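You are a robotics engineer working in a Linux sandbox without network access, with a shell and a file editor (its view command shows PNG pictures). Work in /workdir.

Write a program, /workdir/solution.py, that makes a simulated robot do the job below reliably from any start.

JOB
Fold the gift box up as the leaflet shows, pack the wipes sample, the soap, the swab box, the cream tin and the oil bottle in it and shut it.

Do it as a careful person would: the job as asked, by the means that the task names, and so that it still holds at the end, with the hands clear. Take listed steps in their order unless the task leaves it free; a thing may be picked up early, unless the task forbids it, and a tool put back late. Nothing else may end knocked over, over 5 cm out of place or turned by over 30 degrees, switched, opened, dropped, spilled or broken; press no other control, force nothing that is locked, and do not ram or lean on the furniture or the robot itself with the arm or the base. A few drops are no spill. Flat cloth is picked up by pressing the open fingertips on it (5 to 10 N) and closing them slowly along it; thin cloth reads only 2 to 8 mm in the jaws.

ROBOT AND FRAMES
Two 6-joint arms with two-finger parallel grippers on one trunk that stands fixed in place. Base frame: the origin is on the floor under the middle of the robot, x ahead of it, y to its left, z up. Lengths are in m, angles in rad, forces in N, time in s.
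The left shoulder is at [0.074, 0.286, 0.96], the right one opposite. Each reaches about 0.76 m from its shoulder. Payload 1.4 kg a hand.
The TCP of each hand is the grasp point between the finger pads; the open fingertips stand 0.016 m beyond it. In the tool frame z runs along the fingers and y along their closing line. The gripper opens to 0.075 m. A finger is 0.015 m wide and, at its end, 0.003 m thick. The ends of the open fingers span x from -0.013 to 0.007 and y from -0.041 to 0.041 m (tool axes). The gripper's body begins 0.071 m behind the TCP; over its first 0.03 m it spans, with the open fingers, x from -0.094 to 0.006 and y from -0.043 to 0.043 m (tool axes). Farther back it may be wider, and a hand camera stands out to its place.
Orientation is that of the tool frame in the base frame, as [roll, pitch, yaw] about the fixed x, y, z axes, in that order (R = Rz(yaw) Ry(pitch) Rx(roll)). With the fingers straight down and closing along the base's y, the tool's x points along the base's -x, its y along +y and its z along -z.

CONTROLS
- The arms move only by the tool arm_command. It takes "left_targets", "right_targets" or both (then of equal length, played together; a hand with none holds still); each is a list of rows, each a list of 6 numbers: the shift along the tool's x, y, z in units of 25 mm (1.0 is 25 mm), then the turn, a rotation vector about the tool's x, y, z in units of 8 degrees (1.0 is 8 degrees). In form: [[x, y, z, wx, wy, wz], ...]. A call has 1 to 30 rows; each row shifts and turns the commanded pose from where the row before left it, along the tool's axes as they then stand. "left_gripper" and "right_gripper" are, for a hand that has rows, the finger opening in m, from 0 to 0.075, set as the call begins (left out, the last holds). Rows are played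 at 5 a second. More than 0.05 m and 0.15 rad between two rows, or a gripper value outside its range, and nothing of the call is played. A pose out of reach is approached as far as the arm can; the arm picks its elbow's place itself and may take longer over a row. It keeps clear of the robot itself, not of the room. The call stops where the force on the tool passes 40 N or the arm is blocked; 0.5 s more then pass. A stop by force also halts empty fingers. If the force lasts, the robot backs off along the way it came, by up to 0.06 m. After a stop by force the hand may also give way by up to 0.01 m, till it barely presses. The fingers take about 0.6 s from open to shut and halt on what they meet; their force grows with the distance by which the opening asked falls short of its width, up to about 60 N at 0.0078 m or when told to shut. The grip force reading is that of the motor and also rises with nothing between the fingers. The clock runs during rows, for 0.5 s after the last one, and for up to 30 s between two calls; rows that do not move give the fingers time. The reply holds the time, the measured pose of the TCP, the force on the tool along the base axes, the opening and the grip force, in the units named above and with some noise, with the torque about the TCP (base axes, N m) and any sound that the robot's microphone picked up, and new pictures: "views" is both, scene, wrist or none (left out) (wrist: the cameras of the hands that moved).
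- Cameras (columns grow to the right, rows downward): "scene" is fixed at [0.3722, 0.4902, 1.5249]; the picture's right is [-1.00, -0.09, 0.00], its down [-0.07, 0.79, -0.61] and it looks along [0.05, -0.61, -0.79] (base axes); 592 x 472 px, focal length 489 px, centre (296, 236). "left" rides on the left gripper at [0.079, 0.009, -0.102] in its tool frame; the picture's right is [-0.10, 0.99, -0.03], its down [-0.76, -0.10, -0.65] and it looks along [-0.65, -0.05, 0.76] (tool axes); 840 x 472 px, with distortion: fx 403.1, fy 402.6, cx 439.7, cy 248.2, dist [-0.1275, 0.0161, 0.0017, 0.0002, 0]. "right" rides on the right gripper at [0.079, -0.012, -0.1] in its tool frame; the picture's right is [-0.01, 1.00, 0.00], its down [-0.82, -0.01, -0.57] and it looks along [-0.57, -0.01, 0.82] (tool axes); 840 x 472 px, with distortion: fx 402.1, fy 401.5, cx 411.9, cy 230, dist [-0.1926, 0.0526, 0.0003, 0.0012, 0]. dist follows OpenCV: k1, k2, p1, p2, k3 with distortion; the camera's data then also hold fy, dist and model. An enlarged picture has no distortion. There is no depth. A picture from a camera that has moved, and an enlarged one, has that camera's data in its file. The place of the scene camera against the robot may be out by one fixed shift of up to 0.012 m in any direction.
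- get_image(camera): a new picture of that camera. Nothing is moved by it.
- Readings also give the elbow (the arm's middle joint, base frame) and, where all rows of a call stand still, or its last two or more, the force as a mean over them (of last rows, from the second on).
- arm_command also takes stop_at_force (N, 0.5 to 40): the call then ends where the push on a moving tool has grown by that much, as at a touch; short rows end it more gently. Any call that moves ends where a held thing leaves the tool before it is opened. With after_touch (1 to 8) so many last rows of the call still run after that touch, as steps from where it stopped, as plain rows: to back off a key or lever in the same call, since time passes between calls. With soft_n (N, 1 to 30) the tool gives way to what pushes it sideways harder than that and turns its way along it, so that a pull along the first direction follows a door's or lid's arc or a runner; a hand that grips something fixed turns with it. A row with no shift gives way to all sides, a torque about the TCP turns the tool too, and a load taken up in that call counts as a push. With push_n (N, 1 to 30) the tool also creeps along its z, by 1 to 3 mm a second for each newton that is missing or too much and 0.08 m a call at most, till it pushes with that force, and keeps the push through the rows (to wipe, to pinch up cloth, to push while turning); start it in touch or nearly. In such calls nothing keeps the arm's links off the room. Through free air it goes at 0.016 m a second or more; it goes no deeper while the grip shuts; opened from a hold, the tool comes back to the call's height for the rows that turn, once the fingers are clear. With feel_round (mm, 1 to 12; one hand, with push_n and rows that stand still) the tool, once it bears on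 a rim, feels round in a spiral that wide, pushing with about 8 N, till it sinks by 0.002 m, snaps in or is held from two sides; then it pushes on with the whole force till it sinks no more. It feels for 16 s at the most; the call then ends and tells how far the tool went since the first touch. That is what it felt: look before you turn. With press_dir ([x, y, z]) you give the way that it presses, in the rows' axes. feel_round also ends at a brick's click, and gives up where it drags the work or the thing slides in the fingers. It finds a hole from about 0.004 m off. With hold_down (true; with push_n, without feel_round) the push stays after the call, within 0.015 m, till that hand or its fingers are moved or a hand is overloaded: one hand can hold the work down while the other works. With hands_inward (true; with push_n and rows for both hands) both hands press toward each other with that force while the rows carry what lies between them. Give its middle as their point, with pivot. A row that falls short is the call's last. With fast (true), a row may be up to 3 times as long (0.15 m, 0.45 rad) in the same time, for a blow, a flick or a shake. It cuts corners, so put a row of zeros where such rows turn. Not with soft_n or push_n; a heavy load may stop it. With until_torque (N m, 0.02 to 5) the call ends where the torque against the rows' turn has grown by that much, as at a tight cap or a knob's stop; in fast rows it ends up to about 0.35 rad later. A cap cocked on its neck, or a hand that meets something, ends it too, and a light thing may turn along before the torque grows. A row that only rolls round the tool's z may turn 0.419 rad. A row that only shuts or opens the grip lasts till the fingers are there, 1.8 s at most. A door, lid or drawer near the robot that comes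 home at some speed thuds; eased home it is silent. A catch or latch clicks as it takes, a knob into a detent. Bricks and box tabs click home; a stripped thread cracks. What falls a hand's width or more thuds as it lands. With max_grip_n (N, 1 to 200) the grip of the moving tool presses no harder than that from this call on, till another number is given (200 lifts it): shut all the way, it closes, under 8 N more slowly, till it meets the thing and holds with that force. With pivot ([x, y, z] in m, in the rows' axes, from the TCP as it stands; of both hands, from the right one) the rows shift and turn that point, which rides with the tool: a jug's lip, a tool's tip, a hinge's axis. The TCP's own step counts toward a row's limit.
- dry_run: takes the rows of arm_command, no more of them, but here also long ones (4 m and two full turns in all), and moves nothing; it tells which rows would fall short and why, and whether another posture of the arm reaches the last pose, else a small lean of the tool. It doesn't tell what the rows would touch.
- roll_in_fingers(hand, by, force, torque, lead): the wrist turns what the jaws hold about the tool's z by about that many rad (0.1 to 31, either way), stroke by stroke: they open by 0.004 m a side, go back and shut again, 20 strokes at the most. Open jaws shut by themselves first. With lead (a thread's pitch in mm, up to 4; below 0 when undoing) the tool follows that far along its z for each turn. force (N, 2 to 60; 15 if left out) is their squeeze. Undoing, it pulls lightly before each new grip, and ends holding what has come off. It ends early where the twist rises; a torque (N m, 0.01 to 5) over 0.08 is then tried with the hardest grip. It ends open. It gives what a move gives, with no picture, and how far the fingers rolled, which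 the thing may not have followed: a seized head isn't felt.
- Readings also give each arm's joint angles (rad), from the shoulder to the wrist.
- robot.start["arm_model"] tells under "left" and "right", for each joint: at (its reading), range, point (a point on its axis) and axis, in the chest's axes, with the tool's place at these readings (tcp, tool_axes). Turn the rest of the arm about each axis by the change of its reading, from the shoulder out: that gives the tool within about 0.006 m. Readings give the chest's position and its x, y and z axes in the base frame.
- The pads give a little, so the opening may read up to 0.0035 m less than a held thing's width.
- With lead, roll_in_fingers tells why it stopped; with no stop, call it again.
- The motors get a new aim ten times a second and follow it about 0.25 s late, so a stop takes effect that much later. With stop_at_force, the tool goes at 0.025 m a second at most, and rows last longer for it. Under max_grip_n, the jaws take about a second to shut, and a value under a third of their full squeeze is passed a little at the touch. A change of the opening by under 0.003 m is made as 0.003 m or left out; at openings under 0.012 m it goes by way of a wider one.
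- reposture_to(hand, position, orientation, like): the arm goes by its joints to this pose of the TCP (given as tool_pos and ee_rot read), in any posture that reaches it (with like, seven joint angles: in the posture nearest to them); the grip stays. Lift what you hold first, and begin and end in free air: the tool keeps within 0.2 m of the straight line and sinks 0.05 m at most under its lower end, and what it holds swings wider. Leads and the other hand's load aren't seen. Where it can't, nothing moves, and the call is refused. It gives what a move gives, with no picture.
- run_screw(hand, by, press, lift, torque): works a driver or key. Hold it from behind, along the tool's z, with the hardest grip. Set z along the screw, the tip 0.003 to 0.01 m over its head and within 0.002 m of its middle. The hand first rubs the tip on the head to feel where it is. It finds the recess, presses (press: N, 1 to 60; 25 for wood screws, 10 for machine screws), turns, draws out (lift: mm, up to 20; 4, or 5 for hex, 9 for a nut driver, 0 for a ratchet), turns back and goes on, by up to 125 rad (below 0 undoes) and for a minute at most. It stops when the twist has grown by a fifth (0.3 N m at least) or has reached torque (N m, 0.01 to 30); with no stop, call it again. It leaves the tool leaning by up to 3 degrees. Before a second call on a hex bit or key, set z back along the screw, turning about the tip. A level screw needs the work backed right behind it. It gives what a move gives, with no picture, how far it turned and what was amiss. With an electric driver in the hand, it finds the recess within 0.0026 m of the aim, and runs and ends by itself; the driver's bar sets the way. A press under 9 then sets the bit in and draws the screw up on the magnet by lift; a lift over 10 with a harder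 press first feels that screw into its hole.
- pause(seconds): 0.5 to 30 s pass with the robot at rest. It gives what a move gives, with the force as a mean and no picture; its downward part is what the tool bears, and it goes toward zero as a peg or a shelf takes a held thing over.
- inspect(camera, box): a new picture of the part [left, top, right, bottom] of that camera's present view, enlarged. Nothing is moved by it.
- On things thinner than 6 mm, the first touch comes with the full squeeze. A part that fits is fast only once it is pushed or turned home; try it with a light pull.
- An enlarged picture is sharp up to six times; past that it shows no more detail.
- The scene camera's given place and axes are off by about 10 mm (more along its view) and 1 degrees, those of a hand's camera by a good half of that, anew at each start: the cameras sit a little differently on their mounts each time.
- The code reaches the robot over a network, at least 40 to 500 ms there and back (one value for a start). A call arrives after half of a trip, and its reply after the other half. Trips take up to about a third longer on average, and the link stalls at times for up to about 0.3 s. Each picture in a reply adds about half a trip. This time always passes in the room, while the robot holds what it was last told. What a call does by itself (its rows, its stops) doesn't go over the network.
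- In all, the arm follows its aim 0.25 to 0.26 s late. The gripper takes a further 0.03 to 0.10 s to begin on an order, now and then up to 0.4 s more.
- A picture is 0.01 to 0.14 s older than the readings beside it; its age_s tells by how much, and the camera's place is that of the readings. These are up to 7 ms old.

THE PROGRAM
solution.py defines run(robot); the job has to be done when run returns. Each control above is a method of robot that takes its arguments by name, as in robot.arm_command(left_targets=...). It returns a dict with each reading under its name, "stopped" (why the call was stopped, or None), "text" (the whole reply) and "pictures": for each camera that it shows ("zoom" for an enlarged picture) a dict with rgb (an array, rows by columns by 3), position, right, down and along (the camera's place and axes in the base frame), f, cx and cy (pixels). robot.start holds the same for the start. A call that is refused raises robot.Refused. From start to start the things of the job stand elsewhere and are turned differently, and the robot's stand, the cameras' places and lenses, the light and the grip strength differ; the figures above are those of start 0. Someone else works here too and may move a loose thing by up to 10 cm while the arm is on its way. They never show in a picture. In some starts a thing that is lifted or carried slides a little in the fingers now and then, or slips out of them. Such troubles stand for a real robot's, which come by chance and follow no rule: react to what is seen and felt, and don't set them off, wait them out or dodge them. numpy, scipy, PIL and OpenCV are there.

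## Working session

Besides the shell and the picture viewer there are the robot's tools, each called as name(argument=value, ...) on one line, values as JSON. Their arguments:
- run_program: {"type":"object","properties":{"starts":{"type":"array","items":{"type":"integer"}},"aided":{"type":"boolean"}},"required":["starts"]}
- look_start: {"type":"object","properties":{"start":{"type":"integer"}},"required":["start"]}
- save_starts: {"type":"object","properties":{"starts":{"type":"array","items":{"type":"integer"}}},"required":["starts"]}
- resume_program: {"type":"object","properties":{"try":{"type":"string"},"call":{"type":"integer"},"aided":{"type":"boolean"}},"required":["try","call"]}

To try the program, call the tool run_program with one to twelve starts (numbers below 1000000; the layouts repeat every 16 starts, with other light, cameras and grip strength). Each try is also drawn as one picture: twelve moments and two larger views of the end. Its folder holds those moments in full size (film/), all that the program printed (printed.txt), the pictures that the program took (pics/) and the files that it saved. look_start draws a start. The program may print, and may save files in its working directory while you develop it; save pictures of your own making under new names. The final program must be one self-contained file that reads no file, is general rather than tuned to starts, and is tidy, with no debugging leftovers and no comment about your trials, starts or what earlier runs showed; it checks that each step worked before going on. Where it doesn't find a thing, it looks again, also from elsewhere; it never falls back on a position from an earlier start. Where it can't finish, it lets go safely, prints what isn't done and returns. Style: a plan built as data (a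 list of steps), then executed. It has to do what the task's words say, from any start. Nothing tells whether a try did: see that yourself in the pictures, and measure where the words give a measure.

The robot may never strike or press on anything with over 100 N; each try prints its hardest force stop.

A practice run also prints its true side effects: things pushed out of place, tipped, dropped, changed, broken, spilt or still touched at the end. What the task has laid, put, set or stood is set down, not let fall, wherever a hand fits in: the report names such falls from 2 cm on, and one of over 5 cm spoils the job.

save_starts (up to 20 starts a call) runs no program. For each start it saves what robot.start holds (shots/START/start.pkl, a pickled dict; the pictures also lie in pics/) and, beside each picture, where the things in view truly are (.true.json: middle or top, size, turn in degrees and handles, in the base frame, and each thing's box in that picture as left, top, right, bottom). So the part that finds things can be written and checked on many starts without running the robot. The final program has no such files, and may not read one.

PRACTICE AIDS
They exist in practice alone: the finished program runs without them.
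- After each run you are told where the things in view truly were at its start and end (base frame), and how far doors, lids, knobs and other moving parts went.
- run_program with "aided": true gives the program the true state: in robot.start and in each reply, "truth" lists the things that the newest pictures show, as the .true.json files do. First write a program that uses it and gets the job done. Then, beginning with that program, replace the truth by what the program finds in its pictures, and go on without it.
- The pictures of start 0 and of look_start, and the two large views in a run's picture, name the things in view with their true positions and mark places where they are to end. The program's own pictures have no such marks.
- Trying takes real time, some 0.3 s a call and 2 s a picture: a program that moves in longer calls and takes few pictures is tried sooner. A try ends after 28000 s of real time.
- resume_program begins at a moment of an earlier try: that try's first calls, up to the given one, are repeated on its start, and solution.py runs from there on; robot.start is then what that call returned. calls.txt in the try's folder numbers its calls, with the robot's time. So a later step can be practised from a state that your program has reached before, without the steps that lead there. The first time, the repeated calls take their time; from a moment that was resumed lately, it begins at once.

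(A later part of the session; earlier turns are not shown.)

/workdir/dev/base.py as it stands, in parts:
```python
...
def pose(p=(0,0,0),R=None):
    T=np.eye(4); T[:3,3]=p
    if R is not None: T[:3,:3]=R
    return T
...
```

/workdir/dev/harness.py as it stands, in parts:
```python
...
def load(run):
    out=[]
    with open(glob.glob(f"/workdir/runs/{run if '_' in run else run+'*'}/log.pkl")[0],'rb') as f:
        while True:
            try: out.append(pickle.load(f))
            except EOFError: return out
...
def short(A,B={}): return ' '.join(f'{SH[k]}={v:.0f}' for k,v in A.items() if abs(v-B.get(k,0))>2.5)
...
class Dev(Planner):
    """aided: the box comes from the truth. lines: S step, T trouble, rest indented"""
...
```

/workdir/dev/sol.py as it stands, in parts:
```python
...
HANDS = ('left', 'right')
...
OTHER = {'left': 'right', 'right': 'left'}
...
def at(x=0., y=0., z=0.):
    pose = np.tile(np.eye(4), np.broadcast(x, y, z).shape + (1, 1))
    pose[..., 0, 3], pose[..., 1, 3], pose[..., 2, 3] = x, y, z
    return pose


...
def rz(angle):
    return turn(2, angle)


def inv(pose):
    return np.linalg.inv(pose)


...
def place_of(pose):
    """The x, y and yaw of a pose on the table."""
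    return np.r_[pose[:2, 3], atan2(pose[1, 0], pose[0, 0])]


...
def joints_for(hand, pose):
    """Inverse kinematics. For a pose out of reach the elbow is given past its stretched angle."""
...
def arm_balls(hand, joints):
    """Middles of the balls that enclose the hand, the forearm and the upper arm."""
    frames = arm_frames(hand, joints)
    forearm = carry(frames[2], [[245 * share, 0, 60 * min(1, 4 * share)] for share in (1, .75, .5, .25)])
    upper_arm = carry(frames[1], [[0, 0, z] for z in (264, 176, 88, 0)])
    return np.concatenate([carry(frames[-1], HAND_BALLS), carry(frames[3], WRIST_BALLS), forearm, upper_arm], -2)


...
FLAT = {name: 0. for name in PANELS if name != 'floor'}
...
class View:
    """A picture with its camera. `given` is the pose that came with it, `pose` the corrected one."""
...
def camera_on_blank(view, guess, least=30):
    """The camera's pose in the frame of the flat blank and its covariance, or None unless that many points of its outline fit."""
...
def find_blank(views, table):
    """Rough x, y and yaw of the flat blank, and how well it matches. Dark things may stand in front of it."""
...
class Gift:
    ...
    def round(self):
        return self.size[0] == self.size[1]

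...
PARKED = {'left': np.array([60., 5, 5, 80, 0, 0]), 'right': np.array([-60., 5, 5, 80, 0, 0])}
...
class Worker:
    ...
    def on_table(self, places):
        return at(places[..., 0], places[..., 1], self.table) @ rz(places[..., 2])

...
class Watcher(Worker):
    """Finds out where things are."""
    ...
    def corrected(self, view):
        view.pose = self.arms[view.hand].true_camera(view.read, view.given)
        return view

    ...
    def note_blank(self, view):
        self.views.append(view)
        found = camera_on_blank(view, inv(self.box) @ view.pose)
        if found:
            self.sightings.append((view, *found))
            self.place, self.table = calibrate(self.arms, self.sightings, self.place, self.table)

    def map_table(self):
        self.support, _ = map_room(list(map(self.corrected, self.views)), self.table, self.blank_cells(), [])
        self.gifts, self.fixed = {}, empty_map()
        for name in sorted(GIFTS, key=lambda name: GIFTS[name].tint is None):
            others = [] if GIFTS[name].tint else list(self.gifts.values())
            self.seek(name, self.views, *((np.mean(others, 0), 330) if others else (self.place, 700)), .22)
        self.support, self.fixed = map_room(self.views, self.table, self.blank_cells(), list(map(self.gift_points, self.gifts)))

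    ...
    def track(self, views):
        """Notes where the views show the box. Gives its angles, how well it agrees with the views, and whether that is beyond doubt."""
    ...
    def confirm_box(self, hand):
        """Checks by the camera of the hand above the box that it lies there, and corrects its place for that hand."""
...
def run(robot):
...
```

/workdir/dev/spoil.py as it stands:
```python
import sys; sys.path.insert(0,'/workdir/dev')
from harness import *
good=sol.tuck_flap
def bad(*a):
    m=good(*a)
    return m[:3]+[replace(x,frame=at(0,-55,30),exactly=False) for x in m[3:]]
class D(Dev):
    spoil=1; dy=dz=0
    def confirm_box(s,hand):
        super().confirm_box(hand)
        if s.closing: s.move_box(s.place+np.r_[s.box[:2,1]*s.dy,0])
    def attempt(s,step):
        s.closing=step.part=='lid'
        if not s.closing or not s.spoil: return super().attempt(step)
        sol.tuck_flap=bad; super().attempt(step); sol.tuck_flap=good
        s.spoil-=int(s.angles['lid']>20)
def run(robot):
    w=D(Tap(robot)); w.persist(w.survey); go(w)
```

View /tmp/m.png

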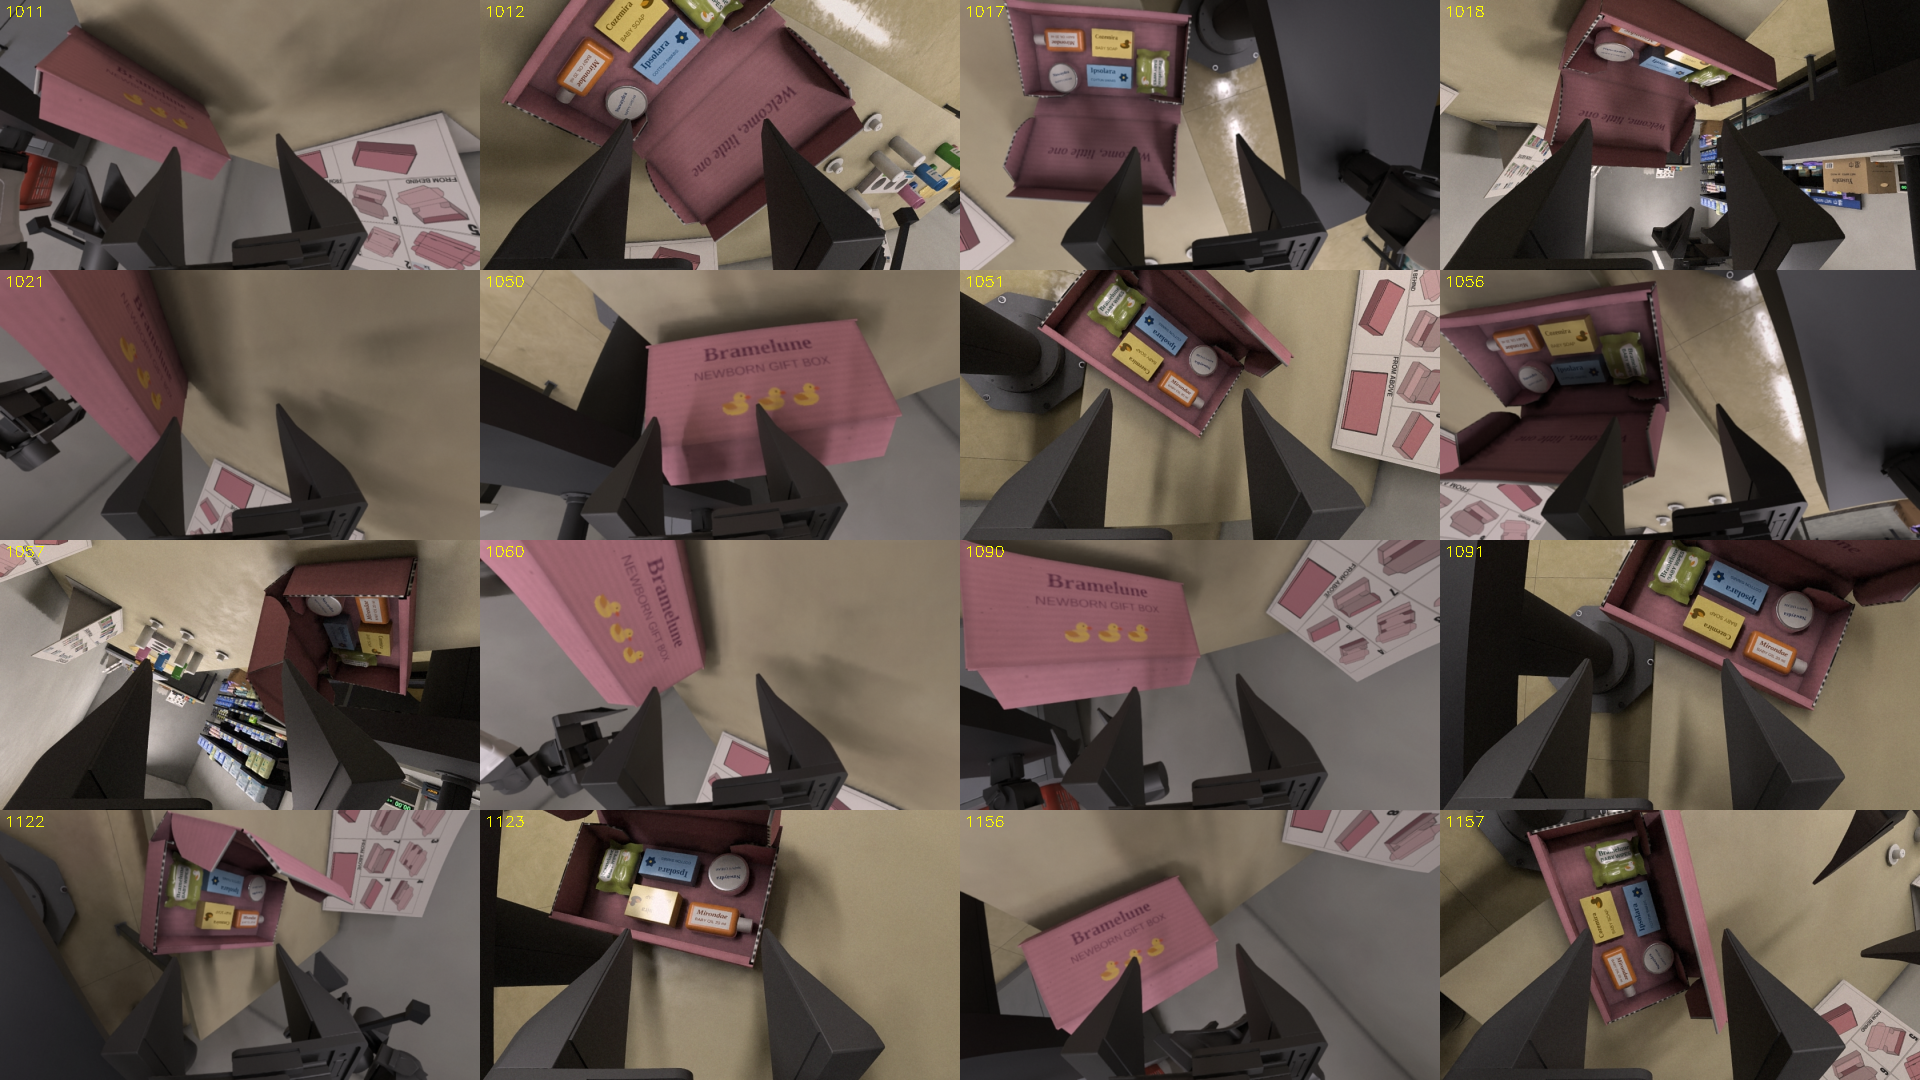

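```bash
cd /workdir && ls -t dev | head -30; cat dev/close.py dev/cl dev/todo.txt; cat dev/peek.py; ls runs/099_start141 runs/103_start141; cat runs/099_start141/solution.py | head -80
```

```text
sol_114.py
sol.py
mock.py
sol_113.py
__pycache__
todo.txt
cl
close.py
spoil.py
landing.py
harness.py
retryfeas.py
sol_098.py
peek.py
ends.py
mont.py
lever.py
fault.py
packseen.py
snaps2.py
snaps.py
giftshow.py
resight.py
giftmatch.py
hovershow.py
tuckshow.py
pinch.py
benddepth.py
moved.py
tuck.py
import sys; sys.path.insert(0,'/workdir/dev')
from spoil import *
def run(robot):
    L=open('/workdir/dev/todo.txt').read().split('\n'); open('/workdir/dev/todo.txt','w').write('\n'.join(L[1:]))
    name,n,spoil,dy,dz,tries=L[0].split(); P('#',L[0])
    w=resume(robot,name,int(n),D); w.spoil,w.dy=int(spoil),float(dy); w.table+=float(dz)
    steps=[s for s in plan_of(w) if s.part=='lid']
    for _ in range(int(tries)):
        step=pending(w,steps)
        if step: w.attempt(step)
#!/bin/bash
for r in "$@"; do grep -h "^[#ST]\| [6-8] [lr] " runs/${r}*/out.txt | cut -c1-130 | sed 's/ o[0-9.]* g[0-9]*//; s/ [0-9]deg//; s/ [lr][bf]e=[0-9]*//g; s/ [lr]w=[0-9]*//g; s/^ *[0-9]* //'; done
import sys; sys.path.insert(0,'/workdir/dev')
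from harness import *
def run(robot):
    r=robot.start; T={t['name']:dict(t,_n=0) for t in r.get('truth') or []}
    for h in (*HANDS,'scene'): T.update({t['name']:dict(t,_n=0) for t in robot.get_image(camera=h).get('truth') or []})
    pickle.dump((dict(r),T),open('s.pkl','wb')); B=at(z=T['gift box']['centre'][2]*1000-1.5)@true_place(T)
    P(r.get('clock'),r.get('stopped'),tr(T))
    for h in HANDS:
        if h+'_tool_pos' in r:
            H=inv(B)@read_pose(r,h); P('  ',h,I(H[:3,3]),'z',I(H[:3,2]*100),'x',I(H[:3,0]*100),'F',I(-B[:3,:3].T@r[h+'_ft_force']),r[h+'_opening'])
runs/099_start141:
calls.txt
film
film.png
out.txt
pics
printed.txt
s.pkl
solution.py

runs/103_start141:
calls.txt
film
film.png
out.txt
pics
printed.txt
s.pkl
solution.py
import sys; sys.path.insert(0,'/workdir/dev')
from harness import *
def run(robot):
    r=robot.start; T={t['name']:dict(t,_n=0) for t in r.get('truth') or []}
    for h in (*HANDS,'scene'): T.update({t['name']:dict(t,_n=0) for t in robot.get_image(camera=h).get('truth') or []})
    pickle.dump((dict(r),T),open('s.pkl','wb')); B=at(z=T['gift box']['centre'][2]*1000-1.5)@true_place(T)
    P(r.get('clock'),r.get('stopped'),tr(T))
    for h in HANDS:
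        if h+'_tool_pos' in r:
            H=inv(B)@read_pose(r,h); P('  ',h,I(H[:3,3]),'z',I(H[:3,2]*100),'x',I(H[:3,0]*100),'F',I(-B[:3,:3].T@r[h+'_ft_force']),r[h+'_opening'])
```

```bash
cd /workdir && cat dev/spoil.py dev/resight.py dev/landing.py; cat runs/115_start168/pics/1021_left.json; cat src/d_view.py
```

```text
import sys; sys.path.insert(0,'/workdir/dev')
from harness import *
good=sol.tuck_flap
def bad(*a):
    m=good(*a)
    return m[:3]+[replace(x,frame=at(0,-55,30),exactly=False) for x in m[3:]]
class D(Dev):
    spoil=1; dy=dz=0
    def confirm_box(s,hand):
        super().confirm_box(hand)
        if s.closing: s.move_box(s.place+np.r_[s.box[:2,1]*s.dy,0])
    def attempt(s,step):
        s.closing=step.part=='lid'
        if not s.closing or not s.spoil: return super().attempt(step)
        sol.tuck_flap=bad; super().attempt(step); sol.tuck_flap=good
        s.spoil-=int(s.angles['lid']>20)
def run(robot):
    w=D(Tap(robot)); w.persist(w.survey); go(w)
import sys; sys.path.insert(0,'/workdir/dev')
from harness import *
dec=lambda p:dict(p,rgb=cv2.imdecode(p['rgb'],1))
ims=[]
for run in sys.argv[1:]:
    w=ck(run,None,Dev); L=load(run)[:58]; good=w.arms; print(run,*[np.round(good[h].errors[:6],1) for h in HANDS]); w.arms={h:Arm(h) for h in HANDS}; w.views,w.sightings=[],[]; w.table=740.; o=[]
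    for i,e in enumerate(L):
        if e['name']!='get_image' or e['n']<9: continue
        h=e['kw']['camera']; r=L[i-1]['r']
        v=w.corrected(View(dec(e['r']['pictures'][h]),h,read_pose(r,h),75,arm_balls(OTHER[h],joints_for(OTHER[h],read_pose(r,OTHER[h])))))
        n=len(w.sightings); im=v.rgb.copy()
        for u in v.project(carry(w.box,along_edges(BLANK,5,2)[0])):
            if np.isfinite(u).all(): cv2.circle(im,tuple(np.int32(u)),2,(0,255,0),-1)
        w.note_blank(v); o.append(h[0]+str(len(w.sightings)-n))
        if len(o) in (1,2,9,10): print(I(w.place),round(w.table),np.round(w.arms[h].errors,1))
        if len(w.sightings)==n and len(o)%8 in (1,2,3,4,5): ims.append(cv2.resize(im,(336,189)))
    print(*o)
if ims: cv2.imwrite('/tmp/a.png',np.hstack(ims[::2][:5])[...,::-1])
import sys,re; sys.path.insert(0,'/workdir/dev')
from harness import *
for f in sorted(sum((glob.glob(f'runs/{g}/out.txt') for g in sys.argv[1:]),[])):
    run=f.split('/')[1]; L=open(f).read().split('\n'); i=next((i for i,l in enumerate(L) if 'lid shut' in l and any(re.match(r' +\d+ 9 ',x) for x in L[i-9:i])),None)
    if i is None or not os.path.exists(f'runs/{run}/log.pkl'): continue
    ls={}
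    for l in L[i-24:i]:
        m=re.match(r' +(\d+) (5|6|7) ([lr]) ',l)
        if m: ls[m[2]]=int(m[1]),dict(l='left',r='right')[m[3]]
    w=ck(run,None,Dev); T=dict(w.truth0); out=[]
    if not T: continue
    for e in load(run):
        for t in e['r'].get('truth') or []: T[t['name']]=dict(t,_n=e['n'])
        for k,(n,h) in ls.items():
            if n==e['n']:
                B=at(z=w.table)@w.fix@true_place(T); H=inv(B)@w.arms[h].true_pose(read_pose(e['r'],h)); A={a:T[v]['now'] for a,v in TRUE.items()}
                p=H[:3,3]
                if k=='5':
                    P_=lambda fl: push_on({**FLAT,'back wall':90,'lid':61,'flap':fl},'flap',25,leaning(-90,25,90),0).pose[:3,3]
                    p=p+P_(A['flap'])-P_(A['flap']-20)
                q=carry(inv(crease('flap',A)@ry(-A['flap'])),[p])[0]; out.append(f"sum {A['back wall']+A['lid']:.0f} flap {A['flap']:.0f} r {q[0]:.0f} n {q[2]:.0f} |")
    print(run,*out)
{"position": [0.4258, 0.3509, 0.8914], "right": [0.3966, 0.6314, -0.6664], "down": [0.7967, 0.1239, 0.5916], "along": [0.4562, -0.7654, -0.4539], "f": 363.8, "cx": 412.2, "cy": 248.2, "fy": 363.0, "dist": [-0.1557, 0.0468, -0.0003, -0.0006, 0], "model": "radial", "age_s": 0.031}# ---------------------------------------------------------------- pictures

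def sample(image, pixels, outside=np.nan):
    if not pixels.size:
        return np.zeros(pixels.shape[:-1] + image.shape[2:])
    flat = np.nan_to_num(pixels, nan=-9).reshape(-1, pixels.shape[-2], 2).astype(np.float32)
    values = cv2.remap(image, flat, None, cv2.INTER_LINEAR, borderValue=(outside,) * 3)
    return values.reshape(pixels.shape[:-1] + image.shape[2:])


class View:
    """A picture with its camera. `given` is the pose that came with it, `pose` the corrected one."""

    def __init__(self, picture, hand=None, read=None, opening=75, other_arm=None):
        self.hand, self.read, self.opening, self.other_arm = hand, read, opening, other_arm
        self.rgb = np.asarray(picture['rgb'], np.uint8)
        self.given = at(*np.multiply(picture['position'], 1000))
        axes = np.array([picture['right'], picture['down'], picture['along']]).T
        self.given[:3, :3] = Rotation.from_matrix(axes).as_matrix()
        self.pose = self.given
        self.focal = np.array([picture['f'], picture.get('fy', picture['f'])])
        self.centre = np.array([picture['cx'], picture['cy']]) - .5
        self.distortion = np.array(picture.get('dist', np.zeros(5)), float)

    def project(self, points, pose=None):
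        """Pixels of the points; NaN for those that the lens does not cover."""
        pose = self.pose if pose is None else pose
        local = (points - pose[:3, 3]) @ pose[:3, :3]
        depth = np.where(local[..., 2] > norm(local[..., :2]) / 1.7, local[..., 2], np.nan)
        x, y = local[..., 0] / depth, local[..., 1] / depth
        k1, k2, p1, p2, k3 = self.distortion
        r2 = x * x + y * y
        gain = 1 + r2 * (k1 + r2 * (k2 + r2 * k3))
        bent = [x * gain + 2 * p1 * x * y + p2 * (r2 + 2 * x * x), y * gain + p1 * (r2 + 2 * y * y) + 2 * p2 * x * y]
        return np.stack(bent, -1) * self.focal + self.centre

    def log_colours(self, blur=.8):
        return np.log(cv2.GaussianBlur(self.rgb.astype(np.float32), (0, 0), blur) + 25)

    def pinkness(self):
        return self.log_colours() @ np.float32([1, -2, 1])

    def brightness(self):
        return self.log_colours().mean(2)


# The table is mapped in square cells.
CELL = 5
MAP_CORNER = np.array([-50, -650])
MAP_XY = MAP_CORNER + CELL * np.stack(np.meshgrid(np.arange(200), np.arange(290), indexing='ij'), -1)


def disc(radius):
    return cv2.getStructuringElement(cv2.MORPH_ELLIPSE, (2 * round(radius) + 1,) * 2)


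def cells_of(points):
    cells = np.clip(np.rint((points[..., :2] - MAP_CORNER) / CELL).astype(int), 0, np.array(MAP_XY.shape[:2]) - 1)
    return cells[..., 0], cells[..., 1]


def from_above(view, image, height, grid=MAP_XY):
    """The image as it falls on a grid's cells at that height."""
    return sample(image, view.project(np.dstack([grid, np.full(grid.shape[:2], height)])))


def edges_of(image, faint):
    """For each cell, a complex number: near 1 in size on an edge that is more than faint, at twice the angle of its normal."""
    squares = np.nan_to_num(np.atleast_3d((np.gradient(image, axis=0) + 1j * np.gradient(image, axis=1)) ** 2).sum(2))
    return squares / (np.abs(squares) + faint ** 2)


def best_match(votes, edges, grid, outline, yaws, rim):
    """The x, y and yaw at which an outline follows the edges, with high votes inside and low ones round it, and how well."""
    cell = grid[1, 0, 0] - grid[0, 0, 0]
    half, best = int((norm(outline).max() + rim) / cell) + 2, (np.zeros(3), 0)
    for yaw in yaws:
        corners = np.rint(8 * (outline @ rz(yaw)[:2, :2].T / cell + half)).astype(np.int32)
        inside = cv2.blur(cv2.fillPoly(np.zeros((2 * half + 1,) * 2, np.float32), [corners[:, ::-1]], 1, shift=3), (3, 3))
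        around, border = cv2.dilate(inside, disc(rim / cell)) - inside, edges_of(inside, .3)
        border /= np.abs(border).sum()
        match = sum(cv2.filter2D(np.float32(image), -1, np.float32(stencil), borderType=cv2.BORDER_CONSTANT) for image, stencil in (
            (votes / 4, inside / inside.sum() - around / around.sum()), (edges.real / 2, border.real), (edges.imag / 2, border.imag)))
        if match.max() > best[1]:
            best = np.r_[grid.reshape(-1, 2)[match.argmax()], yaw].astype(float), match.max()
    return best


def camera_on_blank(view, guess, least=30):
    """The camera's pose in the frame of the flat blank and its covariance, or None unless that many points of its outline fit."""
    points, normals = along_edges(BLANK, 5, 2)
    points[:, 2] = 2 * HALF_BOARD
    pink, bright, pose = view.pinkness(), view.brightness(), guess
    for reach in (40, 30, 20, 12, 8, 5, 4):
        pixels = view.project(points, pose)
        way = view.project(points + np.cross([0, 0, 1], normals), pose) - pixels
        out = np.c_[-way[:, 1], way[:, 0]] / norm(way)[:, None]
        steps = np.arange(-reach - 3, reach + 3.1, .25)
        values = sample(pink, pixels[:, None] + out[:, None] * steps[:, None])
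        drop = np.nan_to_num(sum(values[:, 12 - k:len(steps) - 12 - k] - values[:, 12 + k:len(steps) - 12 + k]
                                 for k in (3, 6, 9)) / 3)
        edge = pixels + out * steps[12 + drop.argmax(1), None]
        good = (drop.max(1) > .1) & (sample(bright, edge + out * 12) > sample(bright, edge - out * 4) - .55)
        if good.sum() < 50:
            return None

        def misfit(change):
            found = np.nan_to_num(view.project(points[good], pose @ from_vector(change)) - edge[good])
            return np.r_[(found * out[good]).sum(1), change * .03]

        fit = least_squares(misfit, np.zeros(6), loss='cauchy', f_scale=reach / 6, max_nfev=15)
        pose = pose @ from_vector(fit.x)
    shown = sample(unmasked(view), view.project(points, pose), 0) * ~behind_robot(view, carry(view.pose @ inv(pose), points))
    if np.median(np.abs(fit.fun)) > .7 or shown[good] @ (np.abs(fit.fun[:-6]) < 1.5) < max(.66 * shown.sum(), least):
        return None
    return pose, inv(fit.jac.T @ fit.jac) * 1.5 ** 2


OPEN_TIPS = np.array([[-38.7, 6, 0], [38.7, 6, 0]])


def find_fingertips(views):
    """The pixels of the two open fingertips in these pictures of one hand camera; NaN where unclear."""
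    tips = np.full((2, 2), np.nan)
    for i, (u, v) in enumerate(np.rint(np.nan_to_num(views[0].project(OPEN_TIPS, inv(views[0].read) @ views[0].given)))):
        patches = [cv2.getRectSubPix(view.rgb, (120, 110), (u - .5, v + 4.5)).mean(2) for view in views]
        patch = cv2.GaussianBlur(np.median([patch / patch.mean() for patch in patches], 0), (0, 0), .7)
        level, _ = cv2.threshold(np.uint8(patch / patch.max() * 255), 0, 1, cv2.THRESH_OTSU)
        _, labels = cv2.connectedComponents(np.uint8(patch / patch.max() * 255 <= level))
        if len(views) > 2 and labels[-1].any():
            rows, columns = np.nonzero(labels == np.bincount(labels[-1][labels[-1] > 0]).argmax())
            top = rows < rows.min() + 4
            if rows.min() > 2 and 12 < top.sum() < 50:
                tips[i] = u - 60 + columns[top].mean(), v - 50 + rows.min() - .5
    return tips


def calibrate(arms, sightings, place, height):
    """Fits the arms' errors, the blank's place and the table's height to (view, pose, covariance)s."""
    play = np.diag([.8, .8, .8, .15, .15, .15]) ** 2
    stacks, tips = {}, {}
    for hand in HANDS:
        own = [(view.read, view.given, inv(pose), inv(np.linalg.cholesky(covariance + play)))
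               for view, pose, covariance in sightings if view.hand == hand]
        if own:
            stacks[hand] = [np.array(column) for column in zip(*own)]
            views = [view for view, _, _ in sightings if view.hand == hand]
            tips[hand] = views[0], find_fingertips(views)

    def misfit(values):
        blank = at(*(place[:2] + values[36:38]), height + values[39]) @ rz(place[2] + values[38])
        parts = [values[36:] / 30]
        for hand, errors in zip(HANDS, values[:36].reshape(2, 18)):
            arms[hand].errors = errors * Arm.ERROR_SPREAD
            parts.append(errors)
            if hand in stacks:
                read, given, seen, weight = stacks[hand]
                off = to_vector(seen @ inv(blank) @ arms[hand].true_camera(read, given))
                parts.append((weight @ off[..., None]).ravel())
                view, pixels = tips[hand]
                camera = inv(view.read) @ view.given @ from_vector(arms[hand].errors[12:])
                parts.append(np.nan_to_num(view.project(OPEN_TIPS, camera) - pixels).ravel())
        return np.concatenate(parts)

    values = least_squares(misfit, np.zeros(40), loss='soft_l1', f_scale=2, max_nfev=25).x
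    misfit(values)
    return place + values[36:39], height + values[39]
```

```bash
cd /workdir && ls runs/115_start168/film; python - <<'E'
import cv2,numpy as np
d='/workdir/runs/115_start168/pics/'
a=[cv2.imread(d+f) for f in ('1021_left.png','1050_left.png','1057_right.png','1056_left.png')]
cv2.imwrite('/tmp/m.png',np.vstack([np.hstack(a[:2]),np.hstack(a[2:])]))
E
```

```text
00_0s.png
01_68s.png
02_153s.png
03_335s.png
04_666s.png
05_920s.png
06_1261s.png
07_1730s.png
08_2368s.png
09_2768s.png
10_3235s.png
11_3606s.png
```

View /tmp/m.png

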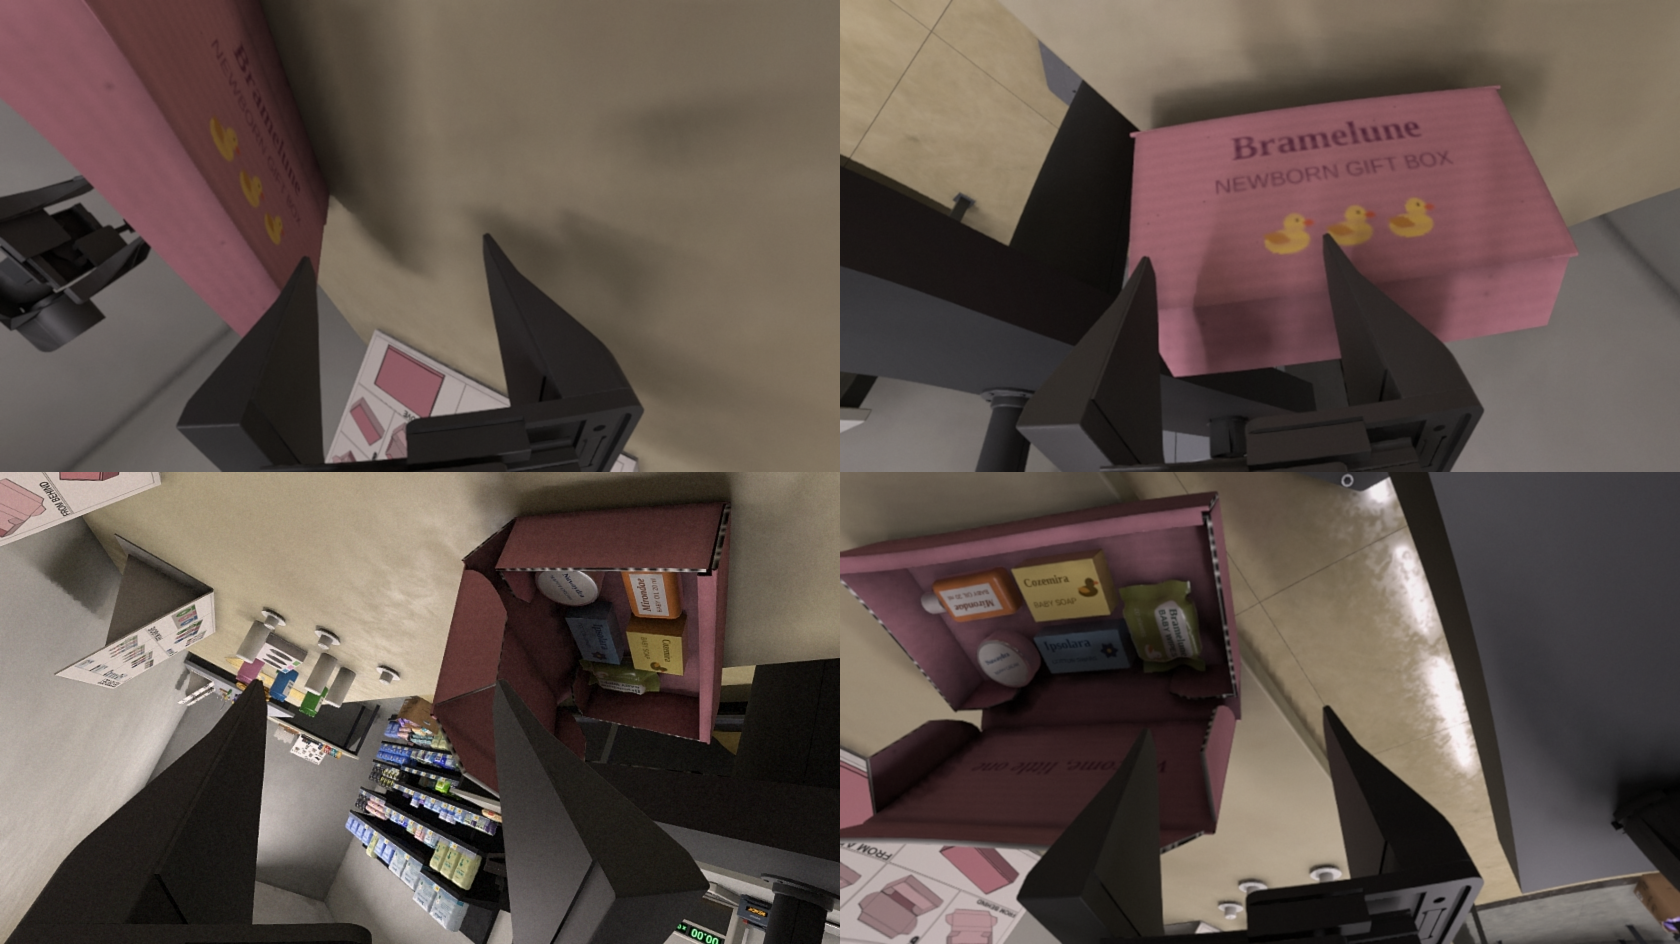

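save_starts(starts=[168,169])

```text
shots/168: start.pkl, pics/000_scene.true.json, pics/000_right.true.json, pics/000_left.true.json
shots/169: start.pkl, pics/000_scene.true.json, pics/000_right.true.json, pics/000_left.true.json
```

```bash
cd /workdir && ls runs/115_start168/pics/*.png | sed 's/.*\///;s/.png//' | sort -n | head -40 | tr '\n' ' '; echo; for d in runs/114* runs/115*; do echo -n "$(basename $d) "; tail -36 $d/calls.txt | awk 'NR>1{printf "%s%.1f ", ($4=="get_image"?"G":$4=="reposture_to"?"R":""), $2-p} {p=$2}' | sed 's/.*G[0-9.]* \([0-9.]* R\)/\1/;' | cut -c1-10 >/dev/null; tail -38 $d/calls.txt | awk 'NR>1{printf "%s ", ($4=="get_image"?"G":$4=="reposture_to"?"R":sprintf("%.0f",$2-p))} {p=$2}'; echo; done; cat src/ef_track.py
```

```text
000_left 000_right 000_scene 006_scene 010_left 014_left 018_left 022_left 026_left 030_left 034_left 037_left 041_left 048_right 052_right 056_right 060_right 064_right 067_right 071_right 074_right 079_right 083_right 086_right 090_right 095_right 101_left 105_left 109_left 112_left 116_left 120_left 131_left 132_right 138_left 147_left 148_right 154_left 167_left 168_right 
114_start160 R 6 R G 4 R 3 7 6 3 2 3 2 2 2 2 3 2 2 2 2 3 7 7 7 4 3 2 R 4 R G G 11 R 4 R 
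114_start161 R 5 R G 4 R 3 7 6 2 2 3 1 1 1 1 3 1 1 1 1 2 7 7 7 4 3 3 R 5 R G G 9 R 6 R 
114_start162 R 2 R G 4 R 3 7 6 2 2 2 1 1 1 1 3 1 1 1 1 2 7 7 7 4 2 2 R 4 R G G 11 R 4 R 
114_start163 R 3 R G 4 R 3 7 6 2 2 3 1 1 1 1 3 1 1 1 1 2 7 7 7 4 2 2 R 3 R G G 12 R 4 R 
114_start164 R 4 R G 3 R 3 7 6 2 2 2 2 1 2 1 3 2 2 1 1 2 7 7 7 5 3 3 R 3 R G G 8 R 4 R 
114_start165 3 7 6 3 2 2 1 1 1 1 3 1 1 1 1 2 7 7 7 4 2 3 R 5 R G G 10 R 3 R G G 18 R 4 R 
114_start166 G 5 R G 6 R 3 7 6 2 2 2 1 1 1 1 3 1 1 1 1 2 7 7 7 4 3 2 R 4 R G G 10 R 4 R 
114_start167 5 R G 7 2 R 3 7 6 2 2 2 1 1 1 1 3 1 1 1 1 2 6 7 7 4 2 2 R 3 R G G 11 R 4 R 
115_start168 R 3 R G 3 R 3 7 4 2 2 3 2 2 1 2 3 2 1 2 2 2 7 7 7 4 3 2 R 5 R G G 11 R 3 R 
115_start169 R G G 9 R 2 R G G 7 R 2 R G G 8 R 1 R G G 7 R 2 R G G 8 R 2 R G G 6 R 4 R 
115_start170 3 7 6 3 2 3 1 1 1 1 3 2 1 1 1 2 7 7 7 4 3 2 R 4 R G G 8 R 6 R G G 17 R 5 R 
115_start171 R 3 R G 4 R 3 7 6 2 2 2 1 1 1 1 3 1 1 1 1 2 7 7 7 4 2 2 R 3 R G G 10 R 4 R 
115_start172 G 6 R G 3 R 3 7 6 2 2 3 1 1 1 1 3 1 1 1 1 2 7 7 7 4 2 1 R 3 R G G 10 R 4 R 
115_start173 G 6 R G 3 R 3 7 6 2 2 2 1 1 1 1 3 2 1 1 1 2 7 7 7 4 3 4 R 4 R G G 9 R 6 R 
115_start174 R 4 R G 3 R 3 7 6 2 2 2 1 1 1 1 3 2 1 1 1 2 7 7 7 4 3 2 R 3 R G G 10 R 5 R 
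115_start175 R 4 R G 4 R 3 7 6 3 2 3 2 2 2 2 3 2 2 2 2 2 7 7 7 4 3 2 R 4 R G G 11 R 4 R 
# ---------------------------------------------------------------- the folded box in pictures
# A state of the box is its x, y and yaw, then the angles of its panels.

def make_edges():
    """Points along the cut edges and creases: their panel, the panel beyond or else -1, their place and outward normal."""
    columns = []
    for i, (name, panel) in enumerate(PANELS.items()):
        points, normals = along_edges(panel.outline, 9, 2.5)
        beyond = np.full(len(points), -1)
        for j, (key, other) in enumerate(PANELS.items()):
            if other.parent == name or key == panel.parent:
                beyond[((points + normals + [0, 0, 1]) @ bounds(other.outline).T < 0).all(1)] = j
        points[(points[:, 1] < -157) & (np.abs(np.abs(points[:, 0]) - 67) < 17), 1] = BLANK[:, 1].min()
        columns.append([column[beyond < i] for column in (np.full(len(points), i), beyond, points, normals)])
    return [np.concatenate(column) for column in zip(*columns)]


EDGE_PANELS, EDGE_BEYOND, EDGE_POINTS, EDGE_NORMALS = make_edges()


def edge_points(frames):
    own = frames[..., EDGE_PANELS, :3, :]
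    return own[..., 0] * EDGE_POINTS[:, :1] + own[..., 1] * EDGE_POINTS[:, 1:2] + own[..., 3]


@dataclass
class Edges:
    """The edge points in sight. `clarity` tells how clear an edge shows at each of some `steps` across it from the `pixels`."""
    chosen: np.ndarray
    pixels: np.ndarray
    steps: np.ndarray
    weights: np.ndarray
    clarity: np.ndarray

    @property
    def cut(self):
        return EDGE_BEYOND[self.chosen] < 0

    @property
    def backing(self):
        return np.clip(self.clarity.max(1) / .35 - 1.1, -1, 1)


class Sight:
    """Compares a view with the box, wherever its panels are placed."""

    def __init__(self, view, probes):
        self.view, self.eye, self.shift = view, view.pose[:3, 3], np.zeros(2)
        self.image = np.dstack([card_level(view), view.brightness()])
        votes = np.clip(sample(cv2.blur(self.image[..., 0], (3, 3)), view.project(probes)) / .08, -1, 1)
        shown = ~np.isnan(votes) & ~behind_robot(view, probes)
        self.probes, self.votes = self.eye + 9 * (probes[shown] - self.eye), votes[shown]

    def overlap(self, frames):
        return self.votes @ behind_panels(self.eye, self.probes, frames)

    def edges(self, frames, reach):
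        points = edge_points(frames)
        chosen = np.flatnonzero(~behind_panels(self.eye, points, frames) & ~behind_robot(self.view, points))
        points, own, cut = points[chosen], frames[EDGE_PANELS[chosen], :3], EDGE_BEYOND[chosen] < 0
        normals = (own[..., :3] * EDGE_NORMALS[chosen, None]).sum(2)
        ups, distances = np.array([own[..., 2], frames[EDGE_BEYOND[chosen], :3, 2] * ~cut[:, None]]), norm(self.eye - points)
        facing = ((self.eye - points) * ups).sum(2) / distances
        rounding = facing[0] * facing[1] < 0
        face_shown = np.clip((np.abs(facing[0]) - .07) / .1, ~cut, 1)
        cut_shown = np.clip(((self.eye - points) * normals).sum(1) / distances / .3 - 1, 0, cut)
        points = points + HALF_BOARD * (np.sign(facing)[..., None] * ups).sum(0) * np.where(cut, 1, .8 * ~rounding)[:, None]
        pixels, ahead = self.view.project(np.array([points, points + np.cross(ups[0], normals)]))
        lengths, scales = norm(ahead - pixels), self.view.focal[0] / distances
        out = (ahead - pixels)[:, ::-1] * [-1, 1] * (np.sign(facing[0]) / lengths)[:, None]
        pixels, steps = pixels + self.shift + out * (HALF_BOARD * scales * rounding)[:, None], out * np.maximum(.7 * scales, 1)[:, None]
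        card, light = sample(self.image, pixels[:, None] + steps[:, None] * np.arange(-reach - 2, reach + 3)[:, None]).T
        drop, change = card[:-4] + card[1:-3] - card[3:-1] - card[4:], np.abs(light[1:-3] - light[3:-1])
        on_card = np.clip(np.minimum(card[:-4], card[4:]) / .1, 0, 1)
        clarity = (np.maximum(drop, drop * (face_shown - 1)) / .5 + np.minimum(change / .25, .8) * on_card * (1 - .5 * cut_shown)).T
        weights = np.minimum(lengths, 1.3) * np.maximum(face_shown, .6 * cut_shown)
        good = ~np.isnan(clarity).any(1) & ((ups[0] * ups[1]).sum(1) < cos(25))
        return Edges(*(column[good] for column in (chosen, pixels, steps, weights, clarity)))

    def match(self, frames):
        """Grows with the card that is covered and the edges that are met, each once; edges that are missing lower it."""
        edges = self.edges(frames, 2)
        gains = edges.weights * edges.backing
        patches = np.int32(np.abs(edges.pixels + edges.steps * (edges.clarity.argmax(1)[:, None] - 2)) // 12 @ [1, 100])
        return (.3 * self.overlap(frames) + np.minimum(np.bincount(patches, np.maximum(gains, 0)), 1).sum()
                + np.minimum(gains, 0) @ np.where(edges.cut, 1, .3))


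SHIFTS = np.pad(sorted(product((0, -1, 1), (0, -1, 1), (0, -.4, .4)), key=norm), ((0, 0), (0, len(FLAT))))
KIN = np.array([[any(hangs_on(name, root) and hangs_on(other, root) for root in FLAT) for name in FLAT] for other in FLAT])


class BoxFit:
    """Seeks the state of the box that agrees with some views, beginning at likely ones, of which the first is the likeliest."""

    def __init__(self, views, table, likely, chance, scatter=35):
        self.table, self.likely = table, np.array(likely)
        self.worked = np.ptp(self.likely, axis=0)[3:] > 0
        self.spreads = np.r_[20, 20, 10, np.select([self.worked, KIN @ self.worked], [6, 2.5], .8)]
        probes = chance.normal(chance.choice(edge_points(self.frames(self.likely)).reshape(-1, 3), 2500), scatter)
        self.sights = [Sight(view, probes) for view in views]

    def frames(self, states):
        x, y, yaw, *angles = np.moveaxis(states, -1, 0)
        return placed_panels(at(x, y, self.table) @ rz(yaw), dict(zip(FLAT, angles)))

    def surprise(self, states):
        return np.abs(states - np.clip(states, self.likely.min(0), self.likely.max(0)))[..., 3:]

    def rating(self, states, measure=Sight.match):
        doubt = np.minimum(self.surprise(states), 15) @ self.spreads[3:] ** -.7 + np.abs(states - self.likely[0])[:, 3:].sum(1) / 20
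        return [sum(measure(sight, frames) for sight in self.sights) for frames in self.frames(states)] - doubt

    def slid(self, state):
        """The state, slid to where the box covers most card."""
        for step in (24, 8, 3):
            for _ in range(8):
                best = self.rating(state + step * SHIFTS, Sight.overlap).argmax()
                state = state + step * SHIFTS[best]
                if not best:
                    break
        return state

    def swung(self, state, index):
        """The state with one of its angles at its best."""
        states = np.tile(state, (47, 1))
        states[:, index] = (state[index] + 2) % 3 - 2 + 3 * np.arange(len(states))
        return states[self.rating(states).argmax()]

    def polished(self, state):
        """The state whose edges lie best on those seen, and the spreads that are left. Each view may shift a little."""
        start, count, views = state, len(state), len(self.sights)
        stiffness = np.r_[self.spreads + np.r_[0, 0, 0, self.surprise(state) / 4], [2.5] * 2 * views] ** -2.
        for sight in self.sights:
            sight.shift = np.zeros(2)
        for reach in (8, 5, 3):
            frames = self.frames(state + .1 * np.eye(count + 1, count, -1))
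            points, across, columns = edge_points(frames), np.arange(-reach, reach + 1), []
            for sight, own in zip(self.sights, np.eye(views)):
                edges = sight.edges(frames[0], reach)
                peak = (edges.clarity * (1 - .4 * (across / reach) ** 2)).argmax(1)
                around = edges.clarity ** 2 * (np.abs(across - across[peak, None]) < 2) + 1e-9
                out = edges.steps / norm(edges.steps)[:, None] ** 2
                moved = (sight.view.project(points[:, edges.chosen]) * out).sum(-1)
                columns.append((np.c_[np.nan_to_num(10 * (moved[1:] - moved[0]).T), np.kron(own, out)], around @ across / around.sum(1),
                                edges.weights * np.clip(edges.clarity.max(1) - .3, 0, .7)))
            rows, offsets, weights = map(np.concatenate, zip(*columns))
            change, back = np.zeros(len(stiffness)), np.concatenate([start - state, *(-sight.shift for sight in self.sights)])
            for scale in reach / np.arange(1, 5):
                weighted = rows.T * weights / (1 + ((offsets - rows @ change) / scale) ** 2) / 3
                covariance = inv(weighted @ rows + np.diag(stiffness))
                change = covariance @ (weighted @ offsets + stiffness * back)
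            state = state + change[:count]
            for sight, shift in zip(self.sights, change[count:].reshape(-1, 2)):
                sight.shift += shift
        return state, np.sqrt(np.diag(covariance)[:count])

    def edges(self, state):
        return [sight.edges(self.frames(state), 2) for sight in self.sights]

    def doubtful(self, state):
        """The panels whose cut edges are partly not to be seen where they should be."""
        balance = sum(np.bincount(EDGE_PANELS[edges.chosen], edges.weights * edges.cut * (edges.backing - .3), len(PANELS))
                      for edges in self.edges(state))
        return [name for name, value in zip(PANELS, balance) if value < -2]

    def agreement(self, state):
        """1 where all edges in sight are to be seen, -1 where none are."""
        weights, backing = map(np.concatenate, zip(*(
            (edges.weights * np.where(edges.cut, 1, .3), edges.backing) for edges in self.edges(state))))
        return weights @ backing / (weights.sum() + 3)

    def settled(self, state):
        """The rating, the state and its spreads, once no panel swings to a better angle."""
        state, spreads = self.polished(self.slid(state))
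        for _ in range(3):
            former, doubtful = state, self.doubtful(state)
            for i, name in enumerate(FLAT):
                if self.worked[i] or any(hangs_on(other, name) for other in doubtful):
                    state = self.swung(state, 3 + i)
            state, spreads = self.polished(self.slid(state) if np.abs(state - former).max() > 10 else state)
            if np.abs(state - former).max() < 3:
                break
        return self.rating(state[None])[0], state, spreads

    def best(self):
        """How well the best state agrees with the views, that state, and whether all in it is plain to see and no surprise."""
        _, state, _ = max(map(self.settled, np.unique(self.likely, axis=0)), key=lambda found: found[0])
        state, spreads = self.polished(state)
        return self.agreement(state), state, self.surprise(state).max() < 9 and not self.doubtful(state) and min(spreads[3:][self.worked], default=0) < 3

    def roughly(self):
        """The place, far around the likely ones and at any yaw, where the box covers most card."""
        moves = np.pad(list(product(range(-160, 161, 40), range(-160, 161, 40), range(-180, 180, 20))), ((0, 0), (0, len(FLAT))))
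        states = self.likely.mean(0) + moves
        states = np.array([self.slid(state) for state in states[np.argsort(-self.rating(states, Sight.overlap))[:10]]])
        return states[self.rating(states, Sight.overlap).argmax(), :3]
```

```bash
cd /workdir && cat > dev/rebuild.py <<'E'
"""state of an unaided try, rebuilt from its pictures"""
import sys,json; sys.path.insert(0,'/workdir/dev')
from harness import *
class Stub:
    Refused=Exception
    def __init__(s,start): s.start=start
def files(run): return {int(os.path.basename(f).split('_')[0]):f for f in glob.glob(f'/workdir/runs/{run}/pics/*.png') if 'scene' not in f and '000_' not in f[-14:][:5]}
def view(w,run,n,other=None,opening=75):
    f=files(run)[n]; hand=f.split('_')[-1][:-4]; p=dict(json.load(open(f[:-4]+'.json')),rgb=cv2.imread(f)[...,::-1].copy()); lens=w.lenses[hand]
    v=View(p,hand,None,opening); v.read=v.given@inv(inv(lens.read)@lens.given)
    v.other_arm=arm_balls(OTHER[hand],joints_for(OTHER[hand],view(w,run,other).read) if other else PARKED[OTHER[hand]])
    return w.corrected(v)
def rebuilt(run):
    f=f'/workdir/runs/{run}/state.pkl'
    w=Dev(Stub(pickle.load(open(f"/workdir/shots/{run.split('start')[1]}/start.pkl",'rb'))))
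    if os.path.exists(f): w.__dict__.update(pickle.load(open(f,'rb'))); return w
    F=files(run); ns=[n for n in sorted(F) if n]; k=next(i for i,n in enumerate(ns) if 'right' in F[n])-8
    scene=[View(w.driver.robot.start['pictures']['scene'])]; v=view(w,run,ns[k-1])
    for veer,place in product((0,-20,20,-40,40),(find_blank(scene,w.table)[0],find_blank([v],w.table)[0])):
        found=camera_on_blank(v,inv(w.on_table(place)@at(y=50)@rz(veer)@at(y=-50))@v.pose,90)
        if found: w.place=place_of(v.pose@inv(found[0])); break
    o=''
    for i,n in enumerate(ns[k:k+26]):
        v=view(w,run,n); c=len(w.sightings)
        if i<16 and i%8>4: w.views.append(v)
        else: w.note_blank(v); o+=v.hand[0]+str(len(w.sightings)-c)+' '
    w.map_table(); print(o,w.place,w.table,w.gifts,*[w.arms[h].errors for h in HANDS],sep='\n')
    pickle.dump({k:v for k,v in w.__dict__.items() if k not in('driver','views')},open(f,'wb')); return w
if __name__=='__main__':
    for r in sys.argv[1:]: rebuilt(r)
E
python dev/rebuild.py 115_start168 & python dev/rebuild.py 115_start169 > /tmp/r169.txt; wait; cat /tmp/r169.txt
```

```text
l1 l1 l1 l1 l1 r1 r1 r1 r1 r1 r1 r1 r0 r1 r1 l1 l1 l1 l1 l1 
[495.  190.1 107.7]
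740.8865889581498
{'wipes sample': array([646. , -14.9,  -9. ]), 'soap': array([ 513.5, -231.4, -135. ]), 'swab box': array([ 561.5, -116.9,  -75. ]), 'oil bottle': array([ 363. , -141.4,  111. ]), 'cream tin': array([ 471. , -124.7,    0. ])}
[ 0.1  0.5  0.3 -2.4  0.1  1.   0.6 -0.7 -0.9 -0.2 -0.5  0.   2.1  0.8 -8.5 -0.1  0.2  0.2]
[ 0.1  0.6 -0.4 -2.1 -0.6 -1.8 -0.6  0.7  0.9 -0.3 -0.1  0.   2.4  6.8  9.9 -0.   0.4  0. ]
l1 l1 l1 l1 l1 r1 r1 r1 r1 r1 r1 r0 r1 r0 r1 l1 l1 l1 l1 l1 
[425.3  97.9  71.8]
747.2577987601986
{'wipes sample': array([ 505.3, -163.6, -120. ]), 'soap': array([ 183.8, -235.6,  -96. ]), 'swab box': array([ 430.3, -179.1,  -90. ]), 'oil bottle': array([ 333.8, -134.1,   75. ]), 'cream tin': array([228.3, -36.1,   0. ])}
[ 0.2  0.6  0.1  1.1 -1.8  0.7  1.7  1.3  0.5  0.3 -0.5  0.  -1.6  0.5 -3.8 -0.4 -0.   0.2]
[ 0.3  0.4 -0.4  1.1 -1.  -1.9 -1.7 -1.3 -0.5 -0.2 -0.3  0.  -2.2 -2.3  7.9  0.5 -0.3 -0.4]
```

```bash
cd /workdir && cat > /tmp/t.py <<'E'
import sys; sys.path.insert(0,'/workdir/dev')
from rebuild import *
R='115_start168'; w=rebuilt(R); w.gifts={}
w.angles.update({k:89 for k in FLAT}); w.angles.update({'back wall':47,'lid':1,'flap':63,'left wing':97,'right wing':97,'left back ear':93,'right back ear':93})
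w.place=np.array([400.,60,-20])
def look(*pairs):
    vs=[view(w,R,a,b) for p in pairs for a,b in (p,p[::-1])]
    A,ag,sure=Watcher.track(w,vs); w.angles=A; w.expected={}; w.feared={}
    print('look',pairs,np.round(w.place,1),f'{ag:.2f}',sure,short({k:A[k] for k in ('back wall','lid','flap','left wing','right wing','left back ear','right back ear')}))
def hover(n,o):
    v=view(w,R,n,o); w.picture=lambda h:v; p=w.place
    try: Watcher.confirm_box(w,v.hand)
    except Mishap as e: print(e)
    print('  hover',n,np.round((w.place-p)@rz(p[2])[:3,:3],1))
look((993,994)); look((993,994)); look((1011,1012)); look((1011,1012),(1017,1018)); 
pickle.dump((w.place,w.angles),open('/tmp/s168.pkl','wb'))
hover(1021,1018)
for l,h in (([(1050,1051),(1056,1057)],(1060,1057)),([(1090,1091)],(1094,1091)),([(1122,1123)],(1126,1123)),([(1156,1157)],(1162,1157))):
    w.expected={'back wall':88,'lid':95,'flap':86}; w.feared={'back wall':52,'lid':52,'flap':55}
    look(*l); hover(*h)
E
python /tmp/t.py
```

```text
look ((993, 994),) [391.8  11.  -25.8] 0.86 True bw=46 flap=63 lw=97 rw=97 lbe=93 rbe=93
look ((993, 994),) [391.7  10.9 -25.8] 0.86 True bw=46 flap=63 lw=97 rw=97 lbe=93 rbe=93
look ((1011, 1012),) [388.6   7.9 -26.3] 0.81 False bw=46 flap=62 lw=96 rw=97 lbe=93 rbe=93
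look ((1011, 1012), (1017, 1018)) [389.2   8.  -26.2] 0.76 True bw=45 flap=62 lw=96 rw=97 lbe=94 rbe=90
  hover 1021 [-0.7  0.4 -0. ]
look ((1050, 1051), (1056, 1057)) [394.7  -7.3 -27.7] 0.77 False bw=52 lid=52 flap=33 lw=96 rw=97 lbe=89 rbe=90
  hover 1060 [-0.9 -0.7  0.2]
look ((1090, 1091),) [394.3  -7.5 -24.2] 0.74 True bw=52 lid=53 flap=25 lw=96 rw=96 lbe=89 rbe=90
  hover 1094 [ 0.2 -1.   0.3]
look ((1122, 1123),) [392.3  -9.5 -21.5] 0.79 True bw=51 lid=53 flap=28 lw=92 rw=93 lbe=88 rbe=90
  hover 1126 [-0.7  1.8  0.6]
look ((1156, 1157),) [382.5 -49.4 -19.2] 0.78 True bw=52 lid=54 flap=26 lw=92 rw=94 lbe=89 rbe=90
  hover 1162 [ 1.3 -0.1  0. ]
```

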